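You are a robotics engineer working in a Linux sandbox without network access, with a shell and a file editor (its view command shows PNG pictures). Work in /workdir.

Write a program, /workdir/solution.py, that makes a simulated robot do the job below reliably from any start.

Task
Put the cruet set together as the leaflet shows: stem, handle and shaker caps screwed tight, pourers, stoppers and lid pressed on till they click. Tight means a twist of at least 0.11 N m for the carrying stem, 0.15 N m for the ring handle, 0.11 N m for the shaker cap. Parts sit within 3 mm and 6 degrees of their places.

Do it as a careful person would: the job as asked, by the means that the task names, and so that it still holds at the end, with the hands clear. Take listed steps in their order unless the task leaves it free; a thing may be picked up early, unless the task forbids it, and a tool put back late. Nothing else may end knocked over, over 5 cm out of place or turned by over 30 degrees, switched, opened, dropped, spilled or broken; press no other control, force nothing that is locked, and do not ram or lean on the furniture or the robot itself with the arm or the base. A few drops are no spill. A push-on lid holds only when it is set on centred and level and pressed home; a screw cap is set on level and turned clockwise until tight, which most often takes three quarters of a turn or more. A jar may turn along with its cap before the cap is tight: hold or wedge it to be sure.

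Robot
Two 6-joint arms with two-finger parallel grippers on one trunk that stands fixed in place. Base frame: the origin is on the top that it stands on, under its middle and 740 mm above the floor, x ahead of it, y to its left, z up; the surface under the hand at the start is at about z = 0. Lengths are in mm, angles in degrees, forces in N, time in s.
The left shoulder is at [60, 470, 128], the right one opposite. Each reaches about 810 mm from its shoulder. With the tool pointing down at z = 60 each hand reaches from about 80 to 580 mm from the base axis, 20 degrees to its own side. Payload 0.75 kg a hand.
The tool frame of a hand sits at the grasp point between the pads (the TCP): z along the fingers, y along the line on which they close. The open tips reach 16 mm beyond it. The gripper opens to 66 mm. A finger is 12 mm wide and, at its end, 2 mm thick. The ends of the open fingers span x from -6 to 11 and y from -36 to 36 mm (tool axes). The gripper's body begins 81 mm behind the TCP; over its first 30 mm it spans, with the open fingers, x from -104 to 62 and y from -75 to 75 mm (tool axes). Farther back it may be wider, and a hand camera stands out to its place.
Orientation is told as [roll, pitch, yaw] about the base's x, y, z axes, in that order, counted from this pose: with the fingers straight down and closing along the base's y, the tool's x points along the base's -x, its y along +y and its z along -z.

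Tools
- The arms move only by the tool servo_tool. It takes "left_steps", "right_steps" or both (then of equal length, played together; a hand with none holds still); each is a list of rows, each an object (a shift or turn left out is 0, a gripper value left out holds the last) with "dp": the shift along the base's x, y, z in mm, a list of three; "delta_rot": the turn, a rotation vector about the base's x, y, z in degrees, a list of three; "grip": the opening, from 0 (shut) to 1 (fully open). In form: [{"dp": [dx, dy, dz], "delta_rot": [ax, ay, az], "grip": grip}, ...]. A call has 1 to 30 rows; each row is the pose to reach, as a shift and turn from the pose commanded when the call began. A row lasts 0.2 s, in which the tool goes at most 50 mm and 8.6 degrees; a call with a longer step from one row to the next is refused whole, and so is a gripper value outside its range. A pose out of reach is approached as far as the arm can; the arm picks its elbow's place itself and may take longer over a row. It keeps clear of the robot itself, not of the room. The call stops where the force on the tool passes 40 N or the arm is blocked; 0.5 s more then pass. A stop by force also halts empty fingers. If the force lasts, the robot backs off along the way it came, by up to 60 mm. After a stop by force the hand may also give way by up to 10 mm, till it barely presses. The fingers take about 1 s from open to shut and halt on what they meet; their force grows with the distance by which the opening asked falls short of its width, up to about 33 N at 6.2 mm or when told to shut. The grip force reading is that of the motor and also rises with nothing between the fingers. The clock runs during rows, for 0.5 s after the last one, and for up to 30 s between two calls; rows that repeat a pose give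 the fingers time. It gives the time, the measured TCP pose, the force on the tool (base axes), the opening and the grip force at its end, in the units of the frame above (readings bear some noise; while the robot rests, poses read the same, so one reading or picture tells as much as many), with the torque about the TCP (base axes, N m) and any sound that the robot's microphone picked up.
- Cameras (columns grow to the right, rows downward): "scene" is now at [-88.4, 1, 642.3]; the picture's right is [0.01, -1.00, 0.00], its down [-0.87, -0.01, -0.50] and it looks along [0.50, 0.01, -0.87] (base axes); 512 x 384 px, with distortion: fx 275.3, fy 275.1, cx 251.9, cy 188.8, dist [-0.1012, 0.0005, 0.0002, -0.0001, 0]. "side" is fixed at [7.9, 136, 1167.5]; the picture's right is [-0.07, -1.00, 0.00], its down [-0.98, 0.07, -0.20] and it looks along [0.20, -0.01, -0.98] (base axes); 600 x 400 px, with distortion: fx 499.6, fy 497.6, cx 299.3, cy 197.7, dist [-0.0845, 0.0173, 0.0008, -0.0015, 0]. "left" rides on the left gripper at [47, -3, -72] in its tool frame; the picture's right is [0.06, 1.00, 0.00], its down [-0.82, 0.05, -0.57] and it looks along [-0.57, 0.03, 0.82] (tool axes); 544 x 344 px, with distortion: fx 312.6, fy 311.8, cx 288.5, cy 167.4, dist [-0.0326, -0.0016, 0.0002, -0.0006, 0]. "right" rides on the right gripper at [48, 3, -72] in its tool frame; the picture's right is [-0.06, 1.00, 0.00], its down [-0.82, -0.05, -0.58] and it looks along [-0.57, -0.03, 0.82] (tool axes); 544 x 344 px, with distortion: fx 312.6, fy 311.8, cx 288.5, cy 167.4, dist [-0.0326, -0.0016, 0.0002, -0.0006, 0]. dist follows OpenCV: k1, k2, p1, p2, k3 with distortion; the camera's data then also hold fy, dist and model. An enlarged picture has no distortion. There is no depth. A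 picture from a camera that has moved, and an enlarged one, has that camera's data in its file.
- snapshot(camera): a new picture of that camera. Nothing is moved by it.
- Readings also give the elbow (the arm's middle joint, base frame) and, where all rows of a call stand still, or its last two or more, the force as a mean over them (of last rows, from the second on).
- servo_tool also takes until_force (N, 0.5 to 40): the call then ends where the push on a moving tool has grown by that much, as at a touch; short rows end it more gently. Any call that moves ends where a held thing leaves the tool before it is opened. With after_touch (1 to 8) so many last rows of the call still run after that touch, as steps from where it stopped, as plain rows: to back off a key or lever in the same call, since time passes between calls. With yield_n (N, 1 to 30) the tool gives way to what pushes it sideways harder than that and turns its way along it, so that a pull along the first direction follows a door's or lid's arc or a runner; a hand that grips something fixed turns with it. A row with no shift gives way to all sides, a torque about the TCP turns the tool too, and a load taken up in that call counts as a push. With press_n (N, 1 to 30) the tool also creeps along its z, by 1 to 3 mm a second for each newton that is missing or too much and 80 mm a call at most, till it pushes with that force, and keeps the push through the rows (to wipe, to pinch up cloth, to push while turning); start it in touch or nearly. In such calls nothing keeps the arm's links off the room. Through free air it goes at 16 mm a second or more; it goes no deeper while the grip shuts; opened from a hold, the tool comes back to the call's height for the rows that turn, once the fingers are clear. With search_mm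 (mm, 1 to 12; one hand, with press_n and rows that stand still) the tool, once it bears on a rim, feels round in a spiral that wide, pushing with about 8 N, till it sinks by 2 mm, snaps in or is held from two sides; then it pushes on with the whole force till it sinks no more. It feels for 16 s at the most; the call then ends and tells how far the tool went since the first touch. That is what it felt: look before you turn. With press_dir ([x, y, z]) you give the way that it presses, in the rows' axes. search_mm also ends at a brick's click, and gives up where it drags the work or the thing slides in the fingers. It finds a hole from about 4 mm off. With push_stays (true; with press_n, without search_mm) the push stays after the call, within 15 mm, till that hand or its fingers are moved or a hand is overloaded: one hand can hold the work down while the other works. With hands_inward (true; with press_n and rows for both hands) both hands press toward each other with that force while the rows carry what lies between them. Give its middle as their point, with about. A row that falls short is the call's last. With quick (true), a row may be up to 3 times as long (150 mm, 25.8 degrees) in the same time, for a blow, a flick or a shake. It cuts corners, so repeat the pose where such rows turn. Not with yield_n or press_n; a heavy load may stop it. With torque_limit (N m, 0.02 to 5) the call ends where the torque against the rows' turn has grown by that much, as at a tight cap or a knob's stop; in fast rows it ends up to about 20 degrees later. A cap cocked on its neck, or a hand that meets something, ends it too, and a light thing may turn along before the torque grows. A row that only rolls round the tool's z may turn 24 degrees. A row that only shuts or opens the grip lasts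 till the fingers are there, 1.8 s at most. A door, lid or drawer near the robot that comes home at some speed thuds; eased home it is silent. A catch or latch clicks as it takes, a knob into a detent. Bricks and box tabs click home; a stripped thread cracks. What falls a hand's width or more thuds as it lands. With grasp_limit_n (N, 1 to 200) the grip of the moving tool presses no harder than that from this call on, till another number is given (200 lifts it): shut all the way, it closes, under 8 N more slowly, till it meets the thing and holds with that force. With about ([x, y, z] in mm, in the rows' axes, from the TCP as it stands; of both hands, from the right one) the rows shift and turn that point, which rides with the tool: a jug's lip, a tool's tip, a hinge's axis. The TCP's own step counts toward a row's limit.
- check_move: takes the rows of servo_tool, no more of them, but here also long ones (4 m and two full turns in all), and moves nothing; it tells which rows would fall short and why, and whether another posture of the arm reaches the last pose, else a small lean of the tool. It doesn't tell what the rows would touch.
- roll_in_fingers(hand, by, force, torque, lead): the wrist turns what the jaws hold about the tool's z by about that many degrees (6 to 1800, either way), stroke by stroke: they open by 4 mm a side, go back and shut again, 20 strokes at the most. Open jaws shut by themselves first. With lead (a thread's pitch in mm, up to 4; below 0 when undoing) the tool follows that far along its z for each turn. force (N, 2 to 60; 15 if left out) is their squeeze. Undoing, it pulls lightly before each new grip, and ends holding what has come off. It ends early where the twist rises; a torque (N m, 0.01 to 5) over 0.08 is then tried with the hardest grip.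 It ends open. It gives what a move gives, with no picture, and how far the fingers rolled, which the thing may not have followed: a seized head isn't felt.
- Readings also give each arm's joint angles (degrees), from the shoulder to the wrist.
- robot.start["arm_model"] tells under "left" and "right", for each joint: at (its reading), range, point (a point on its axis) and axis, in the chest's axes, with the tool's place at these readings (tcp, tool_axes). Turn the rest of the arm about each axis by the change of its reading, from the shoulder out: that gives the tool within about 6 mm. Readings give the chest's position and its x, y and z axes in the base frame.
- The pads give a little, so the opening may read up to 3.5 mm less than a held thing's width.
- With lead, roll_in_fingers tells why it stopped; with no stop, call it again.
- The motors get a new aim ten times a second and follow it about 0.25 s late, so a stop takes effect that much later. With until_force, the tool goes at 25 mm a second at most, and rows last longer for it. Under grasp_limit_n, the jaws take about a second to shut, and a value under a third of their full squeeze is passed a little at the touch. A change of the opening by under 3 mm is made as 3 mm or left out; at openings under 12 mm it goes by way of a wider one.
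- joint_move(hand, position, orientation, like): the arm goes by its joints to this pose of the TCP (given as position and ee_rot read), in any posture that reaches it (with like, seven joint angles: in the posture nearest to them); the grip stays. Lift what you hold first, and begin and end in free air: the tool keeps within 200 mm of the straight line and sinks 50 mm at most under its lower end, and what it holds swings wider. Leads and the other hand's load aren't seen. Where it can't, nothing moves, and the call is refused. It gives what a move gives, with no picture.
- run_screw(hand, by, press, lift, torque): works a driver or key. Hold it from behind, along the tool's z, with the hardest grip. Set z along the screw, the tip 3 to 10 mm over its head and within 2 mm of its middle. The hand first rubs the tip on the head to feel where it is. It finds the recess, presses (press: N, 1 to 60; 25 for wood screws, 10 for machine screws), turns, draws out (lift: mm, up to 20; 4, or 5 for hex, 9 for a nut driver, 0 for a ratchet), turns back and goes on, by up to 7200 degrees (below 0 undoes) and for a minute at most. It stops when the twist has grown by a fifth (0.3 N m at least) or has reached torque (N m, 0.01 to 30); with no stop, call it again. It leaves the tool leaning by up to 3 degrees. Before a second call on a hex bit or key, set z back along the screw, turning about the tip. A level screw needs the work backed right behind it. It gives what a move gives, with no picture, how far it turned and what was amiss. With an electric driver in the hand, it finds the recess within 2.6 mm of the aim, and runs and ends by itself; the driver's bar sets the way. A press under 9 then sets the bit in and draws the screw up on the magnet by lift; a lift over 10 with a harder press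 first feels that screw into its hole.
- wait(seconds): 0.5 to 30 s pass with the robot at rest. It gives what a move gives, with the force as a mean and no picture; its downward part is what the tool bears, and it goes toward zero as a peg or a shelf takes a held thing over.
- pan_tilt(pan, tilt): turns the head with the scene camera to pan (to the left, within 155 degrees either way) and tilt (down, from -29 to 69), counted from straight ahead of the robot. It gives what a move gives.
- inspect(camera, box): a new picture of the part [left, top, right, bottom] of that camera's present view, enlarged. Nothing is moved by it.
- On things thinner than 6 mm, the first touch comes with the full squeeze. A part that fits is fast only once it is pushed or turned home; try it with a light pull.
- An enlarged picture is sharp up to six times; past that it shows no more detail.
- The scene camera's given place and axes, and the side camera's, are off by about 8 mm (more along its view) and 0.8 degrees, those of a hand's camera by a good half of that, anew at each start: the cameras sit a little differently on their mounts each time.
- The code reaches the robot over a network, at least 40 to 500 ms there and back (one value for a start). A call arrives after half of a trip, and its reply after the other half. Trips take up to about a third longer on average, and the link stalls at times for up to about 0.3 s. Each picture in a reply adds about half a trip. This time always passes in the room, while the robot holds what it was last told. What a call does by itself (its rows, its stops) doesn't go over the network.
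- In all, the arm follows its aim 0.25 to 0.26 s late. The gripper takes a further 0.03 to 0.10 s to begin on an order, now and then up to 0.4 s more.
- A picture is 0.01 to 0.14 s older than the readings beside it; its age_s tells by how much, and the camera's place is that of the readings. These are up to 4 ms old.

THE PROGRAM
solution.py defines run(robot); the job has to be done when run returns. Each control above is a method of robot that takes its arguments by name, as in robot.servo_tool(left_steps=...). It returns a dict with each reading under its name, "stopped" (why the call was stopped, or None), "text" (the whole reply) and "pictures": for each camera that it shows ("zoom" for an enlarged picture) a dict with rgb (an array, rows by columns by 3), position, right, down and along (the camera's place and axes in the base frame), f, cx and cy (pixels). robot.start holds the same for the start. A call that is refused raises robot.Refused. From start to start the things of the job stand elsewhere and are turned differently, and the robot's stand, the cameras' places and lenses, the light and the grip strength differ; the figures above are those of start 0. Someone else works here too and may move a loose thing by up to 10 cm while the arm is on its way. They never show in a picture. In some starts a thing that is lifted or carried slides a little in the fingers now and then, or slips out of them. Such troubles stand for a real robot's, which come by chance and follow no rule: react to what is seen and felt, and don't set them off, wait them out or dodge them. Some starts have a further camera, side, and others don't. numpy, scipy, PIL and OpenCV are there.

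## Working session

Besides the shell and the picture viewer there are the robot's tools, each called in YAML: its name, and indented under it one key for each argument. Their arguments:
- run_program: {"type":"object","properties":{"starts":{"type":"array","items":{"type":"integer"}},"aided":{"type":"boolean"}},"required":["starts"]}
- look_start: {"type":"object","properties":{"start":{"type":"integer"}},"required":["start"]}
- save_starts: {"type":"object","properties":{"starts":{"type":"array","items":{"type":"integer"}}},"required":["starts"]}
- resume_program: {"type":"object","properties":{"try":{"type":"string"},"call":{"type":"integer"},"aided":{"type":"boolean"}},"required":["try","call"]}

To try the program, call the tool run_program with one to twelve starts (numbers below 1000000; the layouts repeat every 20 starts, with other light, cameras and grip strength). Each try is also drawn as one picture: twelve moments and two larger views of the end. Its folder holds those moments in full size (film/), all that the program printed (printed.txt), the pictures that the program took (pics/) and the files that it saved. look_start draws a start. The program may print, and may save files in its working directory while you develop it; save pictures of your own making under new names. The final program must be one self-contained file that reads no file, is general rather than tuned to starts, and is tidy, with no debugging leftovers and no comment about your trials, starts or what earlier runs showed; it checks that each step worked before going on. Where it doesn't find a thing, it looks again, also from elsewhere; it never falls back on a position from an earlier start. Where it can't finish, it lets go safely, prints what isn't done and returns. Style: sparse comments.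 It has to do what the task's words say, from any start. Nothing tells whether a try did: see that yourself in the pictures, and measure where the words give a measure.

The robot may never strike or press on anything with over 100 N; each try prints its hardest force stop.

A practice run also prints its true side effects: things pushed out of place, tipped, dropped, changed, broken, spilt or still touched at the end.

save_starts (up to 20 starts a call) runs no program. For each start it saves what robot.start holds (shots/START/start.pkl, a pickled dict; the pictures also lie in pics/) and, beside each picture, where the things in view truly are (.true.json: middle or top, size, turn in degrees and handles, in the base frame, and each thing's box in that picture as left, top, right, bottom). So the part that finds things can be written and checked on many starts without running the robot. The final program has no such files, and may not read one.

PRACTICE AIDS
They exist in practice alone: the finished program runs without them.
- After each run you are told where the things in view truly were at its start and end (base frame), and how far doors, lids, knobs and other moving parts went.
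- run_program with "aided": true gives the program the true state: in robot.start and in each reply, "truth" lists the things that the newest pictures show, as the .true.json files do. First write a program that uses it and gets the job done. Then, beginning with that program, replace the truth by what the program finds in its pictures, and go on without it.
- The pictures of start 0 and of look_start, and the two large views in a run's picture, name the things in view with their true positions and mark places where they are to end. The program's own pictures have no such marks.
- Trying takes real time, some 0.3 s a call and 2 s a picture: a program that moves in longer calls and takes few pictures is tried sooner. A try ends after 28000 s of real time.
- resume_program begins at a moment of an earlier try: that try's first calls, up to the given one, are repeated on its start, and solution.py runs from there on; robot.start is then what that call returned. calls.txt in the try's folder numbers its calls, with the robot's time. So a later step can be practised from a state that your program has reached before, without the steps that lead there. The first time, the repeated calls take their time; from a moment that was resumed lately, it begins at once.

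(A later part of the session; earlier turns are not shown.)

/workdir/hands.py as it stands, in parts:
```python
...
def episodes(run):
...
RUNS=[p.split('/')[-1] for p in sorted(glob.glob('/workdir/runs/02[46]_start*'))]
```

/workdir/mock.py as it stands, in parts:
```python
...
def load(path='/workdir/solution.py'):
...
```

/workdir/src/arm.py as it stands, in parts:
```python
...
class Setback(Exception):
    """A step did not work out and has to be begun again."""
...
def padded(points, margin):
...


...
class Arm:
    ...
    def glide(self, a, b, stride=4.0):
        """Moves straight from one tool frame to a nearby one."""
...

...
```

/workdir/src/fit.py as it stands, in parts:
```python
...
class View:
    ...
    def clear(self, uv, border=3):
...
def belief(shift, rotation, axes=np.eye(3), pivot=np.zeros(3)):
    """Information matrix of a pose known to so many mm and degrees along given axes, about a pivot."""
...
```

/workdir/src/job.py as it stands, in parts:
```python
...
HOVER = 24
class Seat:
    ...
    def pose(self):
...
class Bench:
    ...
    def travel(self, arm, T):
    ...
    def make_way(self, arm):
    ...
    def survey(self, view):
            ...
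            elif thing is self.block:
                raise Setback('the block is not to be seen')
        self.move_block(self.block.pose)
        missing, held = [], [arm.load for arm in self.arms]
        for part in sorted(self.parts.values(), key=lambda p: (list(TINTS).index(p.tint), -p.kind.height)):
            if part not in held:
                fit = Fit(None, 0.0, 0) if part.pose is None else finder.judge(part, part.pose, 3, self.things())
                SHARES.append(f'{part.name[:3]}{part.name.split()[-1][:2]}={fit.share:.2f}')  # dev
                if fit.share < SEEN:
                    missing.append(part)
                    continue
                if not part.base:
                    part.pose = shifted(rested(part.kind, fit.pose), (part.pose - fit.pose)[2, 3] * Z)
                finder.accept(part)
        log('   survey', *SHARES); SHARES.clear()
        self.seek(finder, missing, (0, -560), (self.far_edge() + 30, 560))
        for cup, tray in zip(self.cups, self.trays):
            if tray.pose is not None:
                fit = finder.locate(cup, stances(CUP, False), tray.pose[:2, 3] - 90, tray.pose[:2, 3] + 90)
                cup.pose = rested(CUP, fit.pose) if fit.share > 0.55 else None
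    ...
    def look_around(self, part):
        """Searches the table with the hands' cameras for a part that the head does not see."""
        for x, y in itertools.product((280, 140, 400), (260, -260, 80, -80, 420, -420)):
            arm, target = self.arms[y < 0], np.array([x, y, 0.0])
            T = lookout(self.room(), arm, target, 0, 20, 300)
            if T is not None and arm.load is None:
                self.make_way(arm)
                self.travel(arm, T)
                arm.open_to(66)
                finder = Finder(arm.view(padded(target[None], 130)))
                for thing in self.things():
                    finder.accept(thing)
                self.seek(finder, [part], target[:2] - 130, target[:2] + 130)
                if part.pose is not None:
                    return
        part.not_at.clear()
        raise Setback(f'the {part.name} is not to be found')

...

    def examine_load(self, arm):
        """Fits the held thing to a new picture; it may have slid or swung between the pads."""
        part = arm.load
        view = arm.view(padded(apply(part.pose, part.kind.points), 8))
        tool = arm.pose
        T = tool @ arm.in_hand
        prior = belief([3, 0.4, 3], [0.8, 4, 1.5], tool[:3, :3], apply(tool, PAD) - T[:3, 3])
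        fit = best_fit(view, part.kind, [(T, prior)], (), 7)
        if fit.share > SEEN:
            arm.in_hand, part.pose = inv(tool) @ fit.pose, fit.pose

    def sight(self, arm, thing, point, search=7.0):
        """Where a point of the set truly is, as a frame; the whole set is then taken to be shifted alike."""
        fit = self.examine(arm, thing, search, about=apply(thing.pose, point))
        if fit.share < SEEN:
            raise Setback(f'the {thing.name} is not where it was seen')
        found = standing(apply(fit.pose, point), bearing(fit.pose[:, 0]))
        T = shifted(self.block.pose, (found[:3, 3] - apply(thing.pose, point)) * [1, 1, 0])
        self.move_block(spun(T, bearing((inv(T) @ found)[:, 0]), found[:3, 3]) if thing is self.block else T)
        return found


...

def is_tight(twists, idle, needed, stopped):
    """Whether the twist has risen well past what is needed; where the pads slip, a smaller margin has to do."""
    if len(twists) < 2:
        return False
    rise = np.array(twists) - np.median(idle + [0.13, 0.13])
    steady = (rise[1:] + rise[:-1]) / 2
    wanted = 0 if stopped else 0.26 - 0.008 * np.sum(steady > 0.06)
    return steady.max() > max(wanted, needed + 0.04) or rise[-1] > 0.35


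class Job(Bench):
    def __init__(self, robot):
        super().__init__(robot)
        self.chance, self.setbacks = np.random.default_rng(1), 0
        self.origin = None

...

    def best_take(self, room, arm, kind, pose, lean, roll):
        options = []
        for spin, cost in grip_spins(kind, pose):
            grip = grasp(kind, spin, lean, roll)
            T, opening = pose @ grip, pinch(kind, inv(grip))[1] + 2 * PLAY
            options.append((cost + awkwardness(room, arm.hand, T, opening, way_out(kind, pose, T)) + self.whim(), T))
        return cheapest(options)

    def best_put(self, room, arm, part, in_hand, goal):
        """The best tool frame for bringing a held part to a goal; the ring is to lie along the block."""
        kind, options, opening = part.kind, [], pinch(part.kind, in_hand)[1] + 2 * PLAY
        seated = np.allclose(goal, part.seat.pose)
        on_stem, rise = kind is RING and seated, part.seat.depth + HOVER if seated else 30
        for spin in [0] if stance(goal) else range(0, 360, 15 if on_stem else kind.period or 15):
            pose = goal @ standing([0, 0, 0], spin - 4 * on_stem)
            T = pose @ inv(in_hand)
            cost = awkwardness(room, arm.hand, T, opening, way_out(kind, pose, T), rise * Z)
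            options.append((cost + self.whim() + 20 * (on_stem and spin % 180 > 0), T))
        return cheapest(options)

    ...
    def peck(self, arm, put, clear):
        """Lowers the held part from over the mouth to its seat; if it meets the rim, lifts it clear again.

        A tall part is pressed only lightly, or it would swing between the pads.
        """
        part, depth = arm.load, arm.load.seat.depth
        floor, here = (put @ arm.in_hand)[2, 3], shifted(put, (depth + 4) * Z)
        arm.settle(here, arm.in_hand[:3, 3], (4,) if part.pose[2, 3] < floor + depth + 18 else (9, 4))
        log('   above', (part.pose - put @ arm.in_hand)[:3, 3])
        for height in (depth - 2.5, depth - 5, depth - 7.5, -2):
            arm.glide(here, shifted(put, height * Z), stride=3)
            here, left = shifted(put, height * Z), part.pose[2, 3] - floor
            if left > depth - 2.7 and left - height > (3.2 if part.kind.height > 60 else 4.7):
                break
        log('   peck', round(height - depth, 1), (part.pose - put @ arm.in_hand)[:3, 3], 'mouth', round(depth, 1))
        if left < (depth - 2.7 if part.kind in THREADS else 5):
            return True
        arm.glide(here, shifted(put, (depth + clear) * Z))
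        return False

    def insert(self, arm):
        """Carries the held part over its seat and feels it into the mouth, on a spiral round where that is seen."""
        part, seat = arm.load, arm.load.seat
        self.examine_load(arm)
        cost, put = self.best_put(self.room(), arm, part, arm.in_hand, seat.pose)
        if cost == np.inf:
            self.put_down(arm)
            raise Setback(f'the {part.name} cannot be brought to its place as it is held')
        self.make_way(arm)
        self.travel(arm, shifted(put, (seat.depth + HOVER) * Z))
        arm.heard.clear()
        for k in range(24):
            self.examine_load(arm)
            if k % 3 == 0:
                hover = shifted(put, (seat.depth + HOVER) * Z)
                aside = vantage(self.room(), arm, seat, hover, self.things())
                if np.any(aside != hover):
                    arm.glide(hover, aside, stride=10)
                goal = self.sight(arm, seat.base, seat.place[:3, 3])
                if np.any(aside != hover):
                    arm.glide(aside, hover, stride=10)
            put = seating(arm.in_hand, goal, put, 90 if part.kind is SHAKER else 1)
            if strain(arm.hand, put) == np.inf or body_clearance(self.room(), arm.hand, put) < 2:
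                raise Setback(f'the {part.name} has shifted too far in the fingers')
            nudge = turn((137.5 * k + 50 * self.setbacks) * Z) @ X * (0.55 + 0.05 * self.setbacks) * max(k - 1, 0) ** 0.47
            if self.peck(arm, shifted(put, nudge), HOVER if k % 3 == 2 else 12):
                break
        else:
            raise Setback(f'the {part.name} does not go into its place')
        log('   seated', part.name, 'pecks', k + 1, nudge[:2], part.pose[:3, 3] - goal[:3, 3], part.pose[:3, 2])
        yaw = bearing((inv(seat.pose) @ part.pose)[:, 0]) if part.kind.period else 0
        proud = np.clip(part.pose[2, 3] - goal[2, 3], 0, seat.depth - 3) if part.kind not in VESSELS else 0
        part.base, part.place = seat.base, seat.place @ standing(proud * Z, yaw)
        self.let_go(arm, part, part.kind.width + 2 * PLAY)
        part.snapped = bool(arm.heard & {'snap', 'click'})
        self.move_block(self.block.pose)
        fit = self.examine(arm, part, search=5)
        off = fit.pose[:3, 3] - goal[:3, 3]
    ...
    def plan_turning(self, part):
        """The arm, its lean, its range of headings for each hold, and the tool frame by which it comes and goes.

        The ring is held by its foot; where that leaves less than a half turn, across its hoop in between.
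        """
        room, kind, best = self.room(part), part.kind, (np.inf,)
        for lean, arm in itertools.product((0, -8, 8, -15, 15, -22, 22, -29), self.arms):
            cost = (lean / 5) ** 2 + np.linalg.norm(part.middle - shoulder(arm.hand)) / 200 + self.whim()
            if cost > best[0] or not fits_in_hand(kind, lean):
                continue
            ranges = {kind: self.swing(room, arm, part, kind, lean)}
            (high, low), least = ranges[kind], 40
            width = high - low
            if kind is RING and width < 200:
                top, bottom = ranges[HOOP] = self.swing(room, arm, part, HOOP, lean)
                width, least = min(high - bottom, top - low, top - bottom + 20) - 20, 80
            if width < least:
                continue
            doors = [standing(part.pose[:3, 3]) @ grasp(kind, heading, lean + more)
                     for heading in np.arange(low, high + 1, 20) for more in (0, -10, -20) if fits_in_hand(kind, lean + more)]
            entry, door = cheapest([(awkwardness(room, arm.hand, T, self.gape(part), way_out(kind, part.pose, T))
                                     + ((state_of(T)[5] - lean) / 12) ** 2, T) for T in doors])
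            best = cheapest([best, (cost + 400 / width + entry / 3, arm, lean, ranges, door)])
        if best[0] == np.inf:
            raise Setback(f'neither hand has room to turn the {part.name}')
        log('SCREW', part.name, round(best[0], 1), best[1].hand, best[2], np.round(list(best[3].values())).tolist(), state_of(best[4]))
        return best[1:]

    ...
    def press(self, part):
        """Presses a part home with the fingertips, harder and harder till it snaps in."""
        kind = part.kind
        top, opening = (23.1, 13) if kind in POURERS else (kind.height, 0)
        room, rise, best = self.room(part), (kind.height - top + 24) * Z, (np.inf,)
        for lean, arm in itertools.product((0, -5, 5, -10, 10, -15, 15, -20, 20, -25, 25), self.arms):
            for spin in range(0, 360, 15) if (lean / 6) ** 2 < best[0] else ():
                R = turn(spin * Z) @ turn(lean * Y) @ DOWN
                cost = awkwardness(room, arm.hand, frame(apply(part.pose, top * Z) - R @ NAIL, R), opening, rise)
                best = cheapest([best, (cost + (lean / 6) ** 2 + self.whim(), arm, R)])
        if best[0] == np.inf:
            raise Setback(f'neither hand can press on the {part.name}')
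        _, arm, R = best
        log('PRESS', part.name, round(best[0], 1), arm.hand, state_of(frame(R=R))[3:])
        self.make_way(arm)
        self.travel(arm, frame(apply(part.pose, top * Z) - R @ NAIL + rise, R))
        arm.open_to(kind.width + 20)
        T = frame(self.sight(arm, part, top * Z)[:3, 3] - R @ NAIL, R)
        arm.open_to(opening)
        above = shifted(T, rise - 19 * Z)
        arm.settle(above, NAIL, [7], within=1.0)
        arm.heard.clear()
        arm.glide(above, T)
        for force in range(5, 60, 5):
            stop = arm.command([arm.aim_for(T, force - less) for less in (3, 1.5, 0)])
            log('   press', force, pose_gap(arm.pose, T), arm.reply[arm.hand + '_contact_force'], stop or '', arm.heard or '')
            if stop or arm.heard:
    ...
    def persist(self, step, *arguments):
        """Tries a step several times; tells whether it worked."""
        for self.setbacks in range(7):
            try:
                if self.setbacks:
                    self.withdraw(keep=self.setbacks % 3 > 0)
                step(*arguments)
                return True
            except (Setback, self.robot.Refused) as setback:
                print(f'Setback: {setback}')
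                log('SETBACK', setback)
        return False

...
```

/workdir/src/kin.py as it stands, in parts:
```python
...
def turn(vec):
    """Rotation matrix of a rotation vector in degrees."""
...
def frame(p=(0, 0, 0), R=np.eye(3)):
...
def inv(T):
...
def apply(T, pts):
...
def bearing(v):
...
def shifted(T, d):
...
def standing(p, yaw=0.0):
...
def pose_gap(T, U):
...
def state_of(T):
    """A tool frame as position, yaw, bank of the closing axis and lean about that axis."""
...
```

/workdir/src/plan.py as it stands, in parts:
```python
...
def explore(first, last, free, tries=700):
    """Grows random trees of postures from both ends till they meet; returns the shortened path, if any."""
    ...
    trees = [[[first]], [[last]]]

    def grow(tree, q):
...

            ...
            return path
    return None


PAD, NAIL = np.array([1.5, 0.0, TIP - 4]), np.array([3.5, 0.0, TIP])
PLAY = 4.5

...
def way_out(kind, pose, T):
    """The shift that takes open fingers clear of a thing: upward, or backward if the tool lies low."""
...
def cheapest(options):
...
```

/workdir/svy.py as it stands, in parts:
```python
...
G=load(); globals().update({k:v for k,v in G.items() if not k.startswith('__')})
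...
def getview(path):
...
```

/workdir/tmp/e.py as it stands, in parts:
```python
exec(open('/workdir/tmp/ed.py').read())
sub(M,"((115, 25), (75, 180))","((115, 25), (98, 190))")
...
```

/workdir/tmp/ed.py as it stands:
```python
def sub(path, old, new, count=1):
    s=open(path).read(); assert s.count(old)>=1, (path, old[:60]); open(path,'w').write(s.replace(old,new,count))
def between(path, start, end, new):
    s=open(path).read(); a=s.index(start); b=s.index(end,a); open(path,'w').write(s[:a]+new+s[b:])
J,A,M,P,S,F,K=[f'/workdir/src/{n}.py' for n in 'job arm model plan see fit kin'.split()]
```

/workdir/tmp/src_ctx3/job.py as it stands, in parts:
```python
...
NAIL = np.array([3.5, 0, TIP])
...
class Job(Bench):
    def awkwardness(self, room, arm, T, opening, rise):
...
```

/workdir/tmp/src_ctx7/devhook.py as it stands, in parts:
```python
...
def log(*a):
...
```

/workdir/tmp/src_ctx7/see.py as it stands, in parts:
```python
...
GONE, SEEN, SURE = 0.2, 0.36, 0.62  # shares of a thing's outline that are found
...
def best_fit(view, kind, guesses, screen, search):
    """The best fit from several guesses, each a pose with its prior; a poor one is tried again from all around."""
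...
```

```bash
cd /workdir && cat > tmp/pk3.py <<'EOF'
import pickle, numpy as np, itertools
np.set_printoptions(precision=2, suppress=True, linewidth=200)
E=pickle.load(open('/workdir/tmp/pecks.pkl','rb'))
g=np.stack(np.meshgrid(*[np.arange(-5,5.1,0.25)]*2),-1).reshape(-1,2)
def post(centre,stops,s0,ex,rad,slope,zs,cap):
    grid=centre+g
    o=(1+(g**2).sum(1)/(s0*s0*3))**-2.5
    if len(stops):
        ap=np.linalg.norm(grid[:,None]-stops[:,:2],axis=-1)
        o=o*(1-ex*np.exp(-ap**2/(2*rad*rad))).prod(1)
        m=stops[:,2]-slope*np.minimum(ap,cap); m=m-m.mean(1,keepdims=True)
        o=o/(1+(m/zs)**2).prod(1)
    return grid,o/o.sum()
def score(*a):
    t=[]
    for r,name,lean,c in E:
        h=c[-1]['stop'][:2]
        for k in range(1,min(len(c),8)):
            goals=np.array([x['goal'] for x in c[:k+1]])
            grid,o=post(goals[-1,:2],np.array([x['stop'] for x in c[:k]]),*a)
            t.append(np.log((o*np.exp(-((grid-h)**2).sum(1)/(2*0.3**2))).sum()+1e-4))
    return np.mean(t)
print('prior only',[ (s,round(score(s,0,1,0,1,3),3)) for s in (0.6,0.8,1,1.3)])
res=[]
for a in itertools.product((0.6,0.9),(0.6,0.9),(0.6,1.0),(0,0.3,0.6),(0.5,1.0),(2.5,4)):
    res.append((round(score(*a),3),a))
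for r in sorted(res,reverse=True)[:10]: print(r)
print([r for r in sorted(res,reverse=True) if r[1][3]==0][:2])
# drift
for w in (0,0.3,0.5,0.7,1):
  for prior in (0.5,1,2):
    e=[]
    for r,name,lean,c in E:
        d=np.array([(x['stop']-x['aim'])[:2] for x in c])
        for k in range(1,len(c)): e.append(d[k]-w*d[:k].sum(0)/(k+prior-.5))
    print(w,prior,np.sqrt((np.array(e)**2).sum(1).mean()).round(2),end=' | ')
print()
e=np.array([np.r_[(x['stop']-x['aim'])[:2],x['above'][:2]] for r,n,l,c in E for x in c])
print(np.corrcoef(e.T), e.std(0), e.mean(0))
EOF
python3 - < tmp/pk3.py
```

```text
prior only [(0.6, np.float64(-3.259)), (0.8, np.float64(-3.275)), (1, np.float64(-3.364)), (1.3, np.float64(-3.546))]
(np.float64(-3.138), (0.6, 0.9, 0.6, 0.3, 0.5, 2.5))
(np.float64(-3.144), (0.6, 0.9, 0.6, 0.3, 0.5, 4))
(np.float64(-3.145), (0.6, 0.9, 0.6, 0.6, 1.0, 2.5))
(np.float64(-3.146), (0.6, 0.9, 0.6, 0.6, 0.5, 2.5))
(np.float64(-3.146), (0.6, 0.6, 0.6, 0.3, 0.5, 2.5))
(np.float64(-3.147), (0.6, 0.6, 0.6, 0.6, 0.5, 2.5))
(np.float64(-3.149), (0.6, 0.6, 0.6, 0.6, 1.0, 2.5))
(np.float64(-3.152), (0.6, 0.6, 0.6, 0.3, 0.5, 4))
(np.float64(-3.153), (0.6, 0.9, 0.6, 0.3, 1.0, 2.5))
(np.float64(-3.154), (0.6, 0.9, 0.6, 0.3, 1.0, 4))
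[(np.float64(-3.173), (0.6, 0.9, 0.6, 0, 1.0, 4)), (np.float64(-3.173), (0.6, 0.9, 0.6, 0, 1.0, 2.5))]
0 0.5 1.29 | 0 1 1.29 | 0 2 1.29 | 0.3 0.5 1.06 | 0.3 1 1.09 | 0.3 2 1.14 | 0.5 0.5 0.98 | 0.5 1 1.01 | 0.5 2 1.06 | 0.7 0.5 0.99 | 0.7 1 0.96 | 0.7 2 1.0 | 1 0.5 1.13 | 1 1 0.99 | 1 2 0.95 | 
[[ 1.    0.14  0.08  0.  ]
 [ 0.14  1.   -0.08  0.02]
 [ 0.08 -0.08  1.   -0.04]
 [ 0.    0.02 -0.04  1.  ]] [0.63 1.02 0.44 0.48] [ 0.38 -0.07 -0.01  0.01]
```

```bash
cd /workdir && cat > tmp/pk4.py <<'EOF'
import numpy as np
rng=np.random.default_rng(0)
O=np.mgrid[-5:5.1:0.25,-5:5.1:0.25].reshape(2,-1).T
def likeliest(centre,stops,ex=0.7,slope=0.4,s=2,zs=2,r=1):
    if not len(stops): return centre
    ap=np.linalg.norm((centre+O)[:,None]-stops[:,:2],axis=2)
    h=stops[:,2]-slope*np.minimum(ap,3)
    odds=(1-ex*np.exp(-ap**2/r))/(1+zs*(h-h.mean(1,keepdims=True))**2)
    return centre+O[np.argmax(odds.prod(1)/(1+(O**2).sum(1)/s)**2.5)]
def trial(mode,sig,trueslope,**kw):
    h=rng.normal(0,sig,2); bias=rng.normal(0,[.45,.8])+[.38,0]; stops=[]; dr=[]
    for k in range(24):
        if k%3==0: c=rng.normal(0,0.25,2)
        if mode=='spiral':
            a=np.radians(137.5*k); aim=c+np.array([np.cos(a),np.sin(a)])*0.55*max(k-1,0)**0.47
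        else: aim=likeliest(c,np.array(stops),**kw)-(np.sum(dr,axis=0)/(k+1) if k else 0)
        p=aim+bias+rng.normal(0,[.5,.7])
        d=np.linalg.norm(p-h)
        if d<0.8: return k+1
        stops.append(np.r_[p+rng.normal(0,.25,2),trueslope*min(d,2.5)+rng.normal(0,.4)]); dr.append(stops[-1][:2]-aim)
    return 30
for mode,kw in [('spiral',{}),('b',{}),('b',dict(slope=0)),('b',dict(ex=.9)),('b',dict(ex=.9,r=1.6)),('b',dict(ex=.9,zs=1,s=3)),('b',dict(ex=.8,zs=1,s=3,r=1.5,slope=.5))]:
    out=[]
    for sig,ts in ((.5,.4),(1.5,.4),(1.5,0),(2.5,.2)):
        n=np.array([trial(mode,sig,ts,**kw) for _ in range(300)]); out.append(f'{n.mean():.1f}/{(n==30).mean():.2f}')
    print(mode,kw,out)
EOF
python3 - < tmp/pk4.py
```

```text
spiral {} ['6.3/0.07', '14.9/0.29', '14.9/0.30', '21.2/0.56']
b {} ['3.3/0.00', '11.3/0.11', '14.1/0.28', '20.1/0.49']
b {'slope': 0} ['3.9/0.00', '14.0/0.26', '13.6/0.23', '21.6/0.59']
b {'ex': 0.9} ['3.5/0.00', '9.9/0.09', '12.9/0.23', '19.8/0.47']
b {'ex': 0.9, 'r': 1.6} ['3.3/0.00', '9.6/0.07', '12.8/0.25', '18.9/0.42']
b {'ex': 0.9, 'zs': 1, 's': 3} ['3.5/0.00', '10.6/0.08', '13.2/0.20', '18.6/0.42']
b {'ex': 0.8, 'zs': 1, 's': 3, 'r': 1.5, 'slope': 0.5} ['3.5/0.00', '10.3/0.08', '14.6/0.31', '18.1/0.41']
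```

```bash
cd /workdir && cat > tmp/pk5.py <<'EOF'
import pickle, numpy as np
np.set_printoptions(precision=1, suppress=True, linewidth=200)
E=pickle.load(open('/workdir/tmp/pecks.pkl','rb'))
nom={'stem':35,'oil cruet':13,'vinegar cruet':13,'oil pourer':106,'vinegar pourer':93,'oil stopper':129.1,'vinegar stopper':116.1,'salt shaker':13,'pepper shaker':13,'salt cap':65.5,'pepper cap':65.5,'pot':13,'lid':75,'ring':155}
for n in nom:
    z=np.array([c[0]['goal'][2]-nom[n] for r,name,l,c in E if name==n]); s=np.array([c[-1]['stop'][2]-c[-1]['goal'][2] for r,name,l,c in E if name==n])
    print(n, 'goal z',np.percentile(z,[0,10,50,90,100]),' stop-goal',np.percentile(s,[0,10,50,90,100]))
EOF
python3 - < tmp/pk5.py
```

```text
stem goal z [-0.7 -0.5  0.   0.4  0.4]  stop-goal [-7.4 -7.4 -6.9 -6.5 -5.9]
oil cruet goal z [-1.1 -0.9 -0.   0.2  0.8]  stop-goal [-21.7 -21.5 -21.1 -20.3 -17.9]
vinegar cruet goal z [-1.4 -1.2 -0.1  0.4  0.7]  stop-goal [-21.3 -21.3 -20.9 -20.5 -20.4]
oil pourer goal z [-0.2  0.5  0.7  1.4  1.4]  stop-goal [-12.6 -12.3 -11.6 -10.6  -9.8]
vinegar pourer goal z [-0.4  0.8  1.2  1.7  1.8]  stop-goal [-12.3 -12.3 -11.9 -11.2 -10.9]
oil stopper goal z [-1.1 -0.3  0.1  1.6  2. ]  stop-goal [-14.7 -14.2 -13.6 -12.7 -11.9]
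vinegar stopper goal z [-0.5 -0.2  0.4  0.8  1.5]  stop-goal [-14.6 -14.2 -13.8 -13.2 -12.9]
salt shaker goal z [-1.2 -0.9 -0.1  0.6  0.9]  stop-goal [-22.2 -22.  -21.4 -21.  -20.8]
pepper shaker goal z [-0.8 -0.4  0.   0.4  0.6]  stop-goal [-22.7 -22.3 -21.9 -21.6 -20.7]
salt cap goal z [-1.  -0.7 -0.2  0.6  1.7]  stop-goal [-5.8 -5.4 -5.1 -4.8 -4.3]
pepper cap goal z [-2.3 -2.1 -1.5  0.3  3.1]  stop-goal [-5.7 -4.6 -4.  -3.3 -3.2]
pot goal z [-1.  -0.6 -0.3  0.3  0.9]  stop-goal [-21.8 -21.5 -20.9 -20.3 -19.7]
lid goal z [-0.6 -0.5 -0.3  0.1  0.6]  stop-goal [-7.3 -6.8 -6.6 -6.2 -6. ]
ring goal z [-1.  -0.1  0.5  1.   1.1]  stop-goal [-7.  -6.8 -5.9 -5.3 -5.1]
```

```bash
cd /workdir && sed -n 1,40p svy.py | cut -c1-220
```

```text
"""offline test of the head survey: python3 svy.py [k n] ; prints only what is wrong"""
import sys, glob, pickle, time, os, re
sys.path.insert(0,'/workdir')
import cv2, numpy as np
cv2.setNumThreads(1)
from dev import load_src, draw, mont
LOG=[]
def load():
    G=load_src('kin','fit','model','arm','plan','see','job')
    G['log']=lambda *a: LOG.append(' '.join(map(str,a))); G['SHARES']=[]; G['TRUE']=lambda *a:''
    return G
G=load(); globals().update({k:v for k,v in G.items() if not k.startswith('__')})
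ALIAS = {'stem': 'carrying stem', 'pot': 'toothpick pot', 'lid': 'toothpick lid', 'ring': 'ring handle', 'block': 'cruet block', 'salt cap': 'shaker cap', 'pepper cap': 'shaker cap'}
def getview(path):
    D=pickle.load(open(path,'rb'))
    v=View(dict(rgb=cv2.imdecode(D['jpg'],1),f=D['f'],cx=D['centre'][0]+.5,cy=D['centre'][1]+.5),D['camera']); v.covered=cv2.imdecode(D['covered'],0)
    return v,D
def bench():
    class R:
        start=pickle.load(open('/workdir/shots/0/start.pkl','rb'))
    return Bench(R())
def trial(path):
    LOG.clear()
    v,D=getview(path); T=D['truth']; b=bench(); t0=time.process_time()
    b.survey(v)
    t=T['cruet block'][0]; after=refine([v],BLOCK.shapes,b.block.pose,belief(12,[1,1,8]))
    true=standing([*t['centre'][:2],0],t['yaw']); notes=[]
    if abs(wrap(bearing(true[:,0])-bearing(after.pose[:,0])))>5: notes.append('BLOCK YAW')
    v.camera=true@inv(after.pose)@v.camera; b.block.pose=true
    for x in (*b.trays,*b.parts.values()): x.pose=None
    LOG.clear(); b.survey(v)
    for n,p in b.parts.items():
        if p.pose is None: notes.append(f'{n} MISSING'); continue
        t=min(T[ALIAS.get(n,n)],key=lambda t:np.linalg.norm(p.middle-t['centre'])); e=p.middle-t['centre']
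        if np.linalg.norm(e)>9 or (t['tilt']<20)!=(p.pose[2,2]>.9): notes.append(f'{n} off {e.round()} up={(p.pose[2,2]>.9)}/{t["tilt"]}')
    for names,d in ((('carrying stem','toothpick pot','salt shaker'),(0,0)),(('ring handle','toothpick lid','pepper shaker'),(0,0))):
        c=np.array([T[n][0]['centre'][:2] for n in names]); mid=(c[0]+c[2])/2; yaw=T[names[2]][0]['yaw']+90
        ok=[t for t in b.trays if t.pose is not None and np.linalg.norm(t.pose[:2,3]-mid)<22 and abs(wrap(bearing(t.pose[:,0])-yaw,180))<4]
        if not ok: notes.append(f'tray {mid} wrong')
    notes+=[l.strip() for l in LOG if 'survey tray' in l and float(l.split()[-1])<0.8]
```

```bash
cd /workdir && cat > tmp/ih.py <<'EOF'
import sys,re,pickle,glob
sys.path.insert(0,'/workdir')
from svy import *
from hands import episodes, D as DD, RUNS
np.set_printoptions(precision=1, suppress=True, linewidth=200)
def scheme(view,kind,tool,in_hand,mode,first):
    T=tool@in_hand
    def pr(s): return belief([3,0.4,3],[0.8*s,4*s,1.5],tool[:3,:3],apply(tool,PAD)-T[:3,3])
    if mode=='old': f=best_fit(view,kind,[(T,pr(1))],(),7)
    else:
        fits=[best_fit(view,kind,[(T,pr(s))],(),search) for s,search in ((0.1,0),(0.1,7),(1,7))]
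        f=max(zip(fits,(0,0.02,0.06)),key=lambda p:p[0].share-p[1])[0]
    return f
rows=[]
K=int(os.environ.get('K',0))
for run in [r for r in RUNS if r.startswith('026')][K::2]:
    S=pickle.load(open(f'/workdir/runs/{run}/cp_stem.pkl','rb'))
    for e in episodes(run):
        if not e.get('done') or len(e['fits'])<3: continue
        kind=G[e['kind']]; res={}
        d0=DD(run,e['fits'][0])
        # which arm: the one whose mount puts the pads on the part
        mounts=[a[1] for a in S['arms']]
        mount=min(mounts,key=lambda m:abs(apply(inv(d0['camera']@inv(m))@d0['guess'],kind.grip_height*Z)[1]))
        for mode in ('old','new'):
            ih=inv(d0['camera']@inv(mount))@d0['guess']; tr=[]
            for i,n in enumerate(e['fits'][:8]):
                v,d=getview(f'/workdir/runs/{run}/fits/{n:03d}.pkl'); tool=v.camera@inv(mount)
                f=scheme(v,kind,tool,ih,mode,i==0)
                if f.share>SEEN: ih=inv(tool)@f.pose
                tr.append((f.share,ih))
            res[mode]=tr
        rows.append((run,e['name'],e['lean'],e['pecks'],res,tool))
pickle.dump(rows,open(f'/workdir/tmp/ih{K}.pkl','wb'))
EOF
(K=0 timeout 550 python3 - < tmp/ih.py & K=1 timeout 550 python3 - < tmp/ih.py; wait)
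cat > tmp/ih2.py <<'EOF'
import sys,pickle
sys.path.insert(0,'/workdir')
from svy import *
np.set_printoptions(precision=1, suppress=True, linewidth=200)
rows=sum((pickle.load(open(f'/workdir/tmp/ih{K}.pkl','rb')) for K in (0,1)),[])
from collections import defaultdict
by=defaultdict(list)
for run,name,lean,pecks,res,tool in rows:
    r=[]
    for m in ('old','new'):
        P=np.array([(tool@t[1])[:2,3] for t in res[m][1:]]); r+=[np.mean([t[0] for t in res[m]]),np.linalg.norm(P.std(0))]
    gap=pose_gap(tool@res['old'][2][1],tool@res['new'][2][1])
    by[name.split()[-1]+'_h'*(abs(lean)>50)].append(r+[np.linalg.norm(gap[:2]),np.linalg.norm(gap[3:5])])
    if np.linalg.norm(gap[:2])>0.8: print(run,name,lean,pecks,np.round(r,2).tolist(),gap)
np.set_printoptions(precision=2)
for k,v in by.items(): print(k,len(v),np.mean(v,0))
EOF
python3 - < tmp/ih2.py
```

```text
026_start222 ring 5 2 [0.74, 0.44, 0.74, 0.43] [ 0.4 -0.7 -0.2 -0.7 -0.1 -1.1]
026_start238 ring 10 1 [0.75, 0.68, 0.75, 0.14] [ 1.5 -0.4  0.  -0.6 -2.5 -0. ]
stem 12 [0.79 0.45 0.78 0.42 0.09 0.54]
cruet 24 [0.7  0.38 0.7  0.25 0.15 0.09]
pourer_h 14 [0.73 0.05 0.73 0.05 0.02 0.05]
pourer 8 [0.72 0.03 0.72 0.02 0.04 0.08]
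stopper_h 17 [0.87 0.07 0.87 0.07 0.01 0.08]
shaker 22 [0.7  0.22 0.69 0.15 0.16 0.17]
cap 20 [0.83 0.03 0.83 0.02 0.02 0.12]
pot 10 [0.75 0.59 0.74 0.2  0.04 0.05]
lid 10 [0.88 0.05 0.88 0.03 0.07 0.28]
ring 10 [0.74 0.26 0.72 0.14 0.46 0.76]
stopper 5 [0.81 0.03 0.8  0.03 0.03 0.11]
```

```bash
cd /workdir && cat > tmp/e1.py <<'EOF'
exec(open('/workdir/tmp/ed.py').read())
between(J,'''    def examine_load(self, arm):''','''    def sight(self''','''    def examine_load(self, arm):
        """Fits the held thing to a new picture; it may have slid or, more seldom, swung between the pads."""
        part = arm.load
        view = arm.view(padded(apply(part.pose, part.kind.points), 8))
        tool, best = arm.pose, SEEN
        T = tool @ arm.in_hand
        for swing, search, handicap in ((0.4, 0, 0), (0.4, 7, 0.02), (4, 7, 0.05)):
            prior = belief([3, 0.4, 3], [swing / 5, swing, 1.5], tool[:3, :3], apply(tool, PAD) - T[:3, 3])
            fit = best_fit(view, part.kind, [(T, prior)], (), search)
            if fit.share - handicap > best:
                best, arm.in_hand, part.pose = fit.share - handicap, inv(tool) @ fit.pose, fit.pose

''')
sub(J,'''        if fit.share < SEEN:
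            raise Setback(f'the {thing.name} is not where it was seen')
        found = standing(apply(fit.pose, point), bearing(fit.pose[:, 0]))
''','''        found = standing(apply(fit.pose, point), bearing(fit.pose[:, 0]))
        if fit.share < SEEN or (thing is self.block and abs(found[2, 3] - point[2]) > 5):
            raise Setback(f'the {thing.name} is not where it was seen')
''')
between(J,'''        self.chance, self.setbacks = np''','''    def best_take''','''        self.chance, self.setbacks, self.failed = np.random.default_rng(1), 0, []
        self.origin, self.latest = None, np.eye(4)

    def whim(self, T):
        """A cost at random, and for tool frames like those that have failed, so that another way is tried."""
        alike = sum(np.all(np.abs(T - U) < [0.4, 0.4, 0.4, 25]) for U in self.failed)
        return self.chance.uniform(0, 3 * self.setbacks) + 5 * alike

    def approach(self, arm, T, way):
        """Brings a hand to the start of its way to a tool frame."""
        self.latest = T
        self.make_way(arm)
        self.travel(arm, shifted(T, way))

''')
sub(J,"way_out(kind, pose, T)) + self.whim(), T))","way_out(kind, pose, T)) + self.whim(T), T))")
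sub(J,"cost + self.whim() + 20 *","cost + self.whim(T) + 20 *")
sub(J,'''        self.make_way(arm)
        self.travel(arm, shifted(put, 30 * Z))
''','''        self.approach(arm, put, 30 * Z)
''')
sub(J,'''            self.make_way(arm)
            self.travel(arm, shifted(take, way_out(part.kind, planned, take)))
''','''            self.approach(arm, take, way_out(part.kind, planned, take))
''')
sub(J,'''        self.make_way(arm)
        self.travel(arm, shifted(put, (seat.depth + HOVER) * Z))
''','''        self.approach(arm, put, (seat.depth + HOVER) * Z)
''')
sub(J,'''        self.make_way(arm)
        self.travel(arm, shifted(door, way_out(kind, part.pose, door)))
''','''        self.approach(arm, door, way_out(kind, part.pose, door))
''')
sub(J,'''        self.make_way(arm)
        self.travel(arm, frame(apply(part.pose, top * Z) - R @ NAIL + rise, R))
''','''        self.approach(arm, T, rise)
''')
sub(J,'''                cost = awkwardness(room, arm.hand, frame(apply(part.pose, top * Z) - R @ NAIL, R), opening, rise)
                best = cheapest([best, (cost + (lean / 6) ** 2 + self.whim(), arm, R)])
''','''                T = frame(apply(part.pose, top * Z) - R @ NAIL, R)
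                cost = awkwardness(room, arm.hand, T, opening, rise) + (lean / 6) ** 2 + self.whim(T)
                best = cheapest([best, (cost, arm, T)])
''')
sub(J,"        _, arm, R = best\n","        _, arm, T = best\n")
sub(J,"state_of(frame(R=R))[3:])","state_of(T)[3:])")
sub(J,"        T = frame(self.sight(arm, part, top * Z)[:3, 3] - R @ NAIL, R)\n","        T = shifted(T, self.sight(arm, part, top * Z)[:3, 3] - apply(T, NAIL))\n")
sub(J," / 200 + self.whim()\n"," / 200\n")
sub(J,"(cost + 400 / width + entry / 3, arm, lean, ranges, door)","(cost + 400 / width + entry / 3 + self.whim(door), arm, lean, ranges, door)")
sub(J,'''        for self.setbacks in range(7):
            try:''','''        self.failed.clear()
        for self.setbacks in range(7):
            try:''')
sub(J,'''                print(f'Setback: {setback}')
''','''                print(f'Setback: {setback}')
                self.failed.append(self.latest)
''')
# the search
sub(J,'''        """Lowers the held part from over the mouth to its seat; if it meets the rim, lifts it clear again.

        A tall part is pressed only lightly, or it would swing between the pads.
''','''        """Lowers the held part from over the mouth to its seat; if it meets the rim, lifts it and tells where.

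        A tall part is pressed only lightly, or it would swing between the pads.
''')
sub(J,'''            return True
        arm.glide(here, shifted(put, (depth + clear) * Z))
        return False
''','''            return None
        stop = part.pose[:3, 3]
        arm.glide(here, shifted(put, (depth + clear) * Z))
        return stop
''')
sub(J,'''feels it into the mouth, on a spiral round where that is seen."""''','''feels it into the mouth, allowing for the hand's drift."""''')
sub(J,'''        arm.heard.clear()
        for k in range(24):''','''        arm.heard.clear()
        stops, drift = np.zeros((0, 3)), np.zeros(3)
        for k in range(24):''')
between(J,'''            nudge = turn((137.5''','''        else:
            raise Setback(f'the {part.name} does not go into''','''            nudge = likeliest(stops - goal[:3, 3], 2 + 2 * self.setbacks) - drift
            log('   aim', nudge, drift, goal[:3, 3])
            stop = self.peck(arm, shifted(put, nudge), HOVER if k % 3 == 2 else 12)
            if stop is None:
                break
            stops = np.vstack([stops, stop])
            drift += (np.clip(stop - goal[:3, 3] - nudge, -3, 3) * [1, 1, 0] - drift) / (k + 2)
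''')
sub(J,'''def is_tight(''','''def likeliest(stops, spread):
    """How far from where it is seen a mouth most likely is, given where and how low its rim has been met."""
    offsets = np.mgrid[-5:5.1:0.25, -5:5.1:0.25, :1].reshape(3, -1).T
    apart = np.linalg.norm((offsets[:, None] - stops)[..., :2], axis=2)
    heights = stops[:, 2] - 0.4 * np.minimum(apart, 3)
    heights -= heights.sum(1, keepdims=True) / max(len(stops), 1)
    odds = (1 - 0.9 * np.exp(-apart ** 2 / 1.6)) / (1 + 2 * heights ** 2)
    return offsets[np.argmax(odds.prod(1) / (1 + (offsets ** 2).sum(1) / spread) ** 2.5)]


def is_tight(''')
EOF
python3 - < tmp/e1.py && grep -n "whim\|latest" src/job.py && cat tmp/m.py && sed -n 1,200p mock.py | cut -c1-200
```

```text
282:        self.origin, self.latest = None, np.eye(4)
284:    def whim(self, T):
291:        self.latest = T
300:            options.append((cost + awkwardness(room, arm.hand, T, opening, way_out(kind, pose, T)) + self.whim(T), T))
312:            options.append((cost + self.whim(T) + 20 * (on_stem and spin % 180 > 0), T))
544:            best = cheapest([best, (cost + 400 / width + entry / 3 + self.whim(door), arm, lean, ranges, door)])
631:                cost = awkwardness(room, arm.hand, T, opening, rise) + (lean / 6) ** 2 + self.whim(T)
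697:                self.failed.append(self.latest)
import mock,sys,os
for s in range(int(os.environ['K']),20,2): mock.trial(s,None,7)
"""Kinematic stand-in for the robot: tests planning and flow without pictures."""
import pickle, json, numpy as np, os, time, traceback
from dev import truth
def make(G, s, seed=None):
    globals().update({k: v for k, v in G.items() if not k.startswith('_') and k not in ('truth',)})
    rng = np.random.default_rng(seed or 0)
    class R:
        class Refused(Exception): pass
        def __init__(r):
            r.start = pickle.load(open(f'/workdir/shots/{s}/start.pkl', 'rb'))
            r.T = {h: read_pose(r.start, h) for h in SIDE}; r.w = {h: 66. for h in SIDE}; r.t = 0; r.calls = 0; r.pics = 0
            r.C = {h: inv(r.T[h]) @ camera_frame(r.start['pictures'][h]) for h in SIDE}; r.want = 20; r.job = None; r.part = None
        def reply(r):
            d = {'stopped': None, 'text': 'heard: snap' if r.part and not r.job.arms[0].load and not r.job.arms[1].load and min(r.w.values()) < 14 else '', 't': round(r.t, 1)}
            tw = 0.5 if r.part and r.part.kind in THREADS and r.part.turned > THREADS[r.part.kind][0] else 0.1
            for h in SIDE:
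                d.update({h + '_position': r.T[h][:3, 3].round(2).tolist(), h + '_ee_rot': Rotation.from_matrix(r.T[h][:3, :3] @ DOWN).as_euler('xyz', degrees=True).round(2).tolist(),
                          h + '_width': r.w[h], h + '_contact_force': [0, 0, 0], h + '_torque': [0, 0, tw], h + '_grip_force': 0, h + '_joint angles': [0] * 7})
            return d
        def pan_tilt(r, **kw): return r.reply()
        def servo_tool(r, **kw):
            r.calls += 1
            for h in SIDE:
                rows = kw.get(h + '_steps')
                if not rows: continue
                assert len(rows) <= 30
                T0 = prev = r.T[h]; w0 = r.w[h]
                for row in rows:
                    T = step_pose(T0, np.r_[row.get('dp', [0, 0, 0]), row.get('delta_rot', [0, 0, 0])])
                    assert np.linalg.norm(T[:3, 3] - prev[:3, 3]) < 50 and np.linalg.norm(turn_of(T @ inv(prev))) < 8.6, 'row too long'
                    prev = T; r.t += .2
                    if 'grip' in row: r.w[h] = row['grip'] * 66 if row['grip'] else r.want * (len(rows) > 1)
                r.T[h] = prev; r.t += .5
            return r.reply()
        def joint_move(r, hand, position, orientation, like):
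            r.T[hand] = frame(position, Rotation.from_euler('xyz', orientation, degrees=True).as_matrix() @ DOWN); r.t += 1
            return r.reply()
        def inspect(r, camera, box):
            r.pics += 1
            p = dict(r.start['pictures'][camera])
            if camera in SIDE:
                C = r.T[camera] @ r.C[camera]; p.update(position=C[:3, 3], right=C[:3, 0], down=C[:3, 1], along=C[:3, 2])
            return {'pictures': {'zoom': p}, 'stopped': None, 'text': ''}
    G['refine'] = lambda views, shapes, guess, prior, others=(), search=0., start=None: G['Fit'](guess, 1., 200, np.eye(6) * 10)
    G['Arm'].aim_for = lambda arm, T, force=0: T
    robot = R(); grip = G.setdefault('_grip', Job.grip); mount = G.setdefault('_mount', Job.mount)
    def wrapped(job, arm, part, width):
        robot.want = width - 1.5; return grip(job, arm, part, width)
    Job.grip = wrapped
    def mounted(job, part):
        robot.part = part; return mount(job, part)
    Job.mount = mounted
    Job.overview = lambda job: (job.park(*job.arms), setattr(robot, 'pics', robot.pics + 6))
    Job.survey = lambda job, view: None
    def prepare(job):
        robot.job = job; job.overview()
        names = {'carrying stem': 'stem', 'toothpick pot': 'pot', 'toothpick lid': 'lid', 'ring handle': 'ring'}; lying = []
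        for t in truth(s):
            c = np.array(t['centre'], float); n = names.get(t['name'], t['name'])
            if n == 'cruet block': job.block.pose = standing([*c[:2], 0], t['yaw'] if seed is None else rng.uniform(0, 360))
            if n == 'shaker cap': n = 'salt cap' if c[1] > 0 else 'pepper cap'
            if n in job.parts:
                p = job.parts[n]; p.pose = standing([*c[:2], 5 if p.kind in POURERS else 4], t['yaw'])
                if t['tilt'] > 20: lying.append(p)
        for k, (names, d) in enumerate(((('stem', 'pot', 'salt shaker', 'oil cruet'), (1.5, 4.5)), (('ring', 'lid', 'pepper shaker', 'vinegar cruet'), (2, -3)))):
            c = np.mean([job.parts[n].pose[:2, 3] for n in names], axis=0) + d
            job.trays[k].pose = standing([*c, 0], bearing(job.parts[names[2]].pose[:, 0]) + 90)
            job.cups[k].pose = job.trays[k].pose @ frame([-5, 60 - 120 * k, 4])
        for p in lying:
            spot = np.r_[p.pose[:2, 3], 4]; room = job.room(p, *job.trays, *[q for q in lying if q.pose[2,2]>.9])
            room.prisms = room.prisms[room.prisms[:, 6] > 0]
            opts = [shifted(T, spot) for T in stances(p.kind, True)[1:]]
            p.pose = max(opts, key=lambda T: min(room.clearance(apply(T, p.kind.points)), 1) + rng.uniform(0, .5))
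        job.calibrate()
    Job.prepare = prepare
    return robot
def load(path='/workdir/solution.py'):
    G = {}
    os.makedirs('/workdir/tmp/mock', exist_ok=True); os.chdir('/workdir/tmp/mock')
    exec(compile(open(path).read(), path, 'exec'), G)
    return G
def trial(s, seed=None, show=3.5):
    G = load(); r = make(G, s, seed); lines = []; G['log'] = lambda *a: lines.append(a); G['checkpoint'] = lambda *a: 0; G['print'] = lambda *a: 0
    t0 = time.process_time()
    try: G['run'](r)
    except Exception: print(traceback.format_exc()[-900:])
    out = []
    for a in lines:
        if a[0] == 'CHOOSE' and a[3] > show: out.append(f'{a[1]}({a[2][0]},{a[5]:.0f}) {a[3]:.0f}' + (f' {a[7]} VIA {a[8][0][:2].round()} (direct {a[4]})' if a[8] else ''))
        if a[0] == 'SCREW' and (a[4] or a[2] > 7): out.append(f'SCREW {a[1]} {a[2]} {a[3][0]} lean {a[4]} {[int(h - l) for h, l in a[5]]}')
        if a[0] == 'PRESS' and a[2] > show: out.append(f'PRESS {a[1]} {a[2]} {a[4][2]:.0f}')
        if a[0] == 'SETBACK': out.append(f'!!{a[1]}')
    print(s, seed, f't={r.t:.0f} calls={r.calls} pics={r.pics} cpu={time.process_time() - t0:.0f}', '; '.join(out), flush=True)
```

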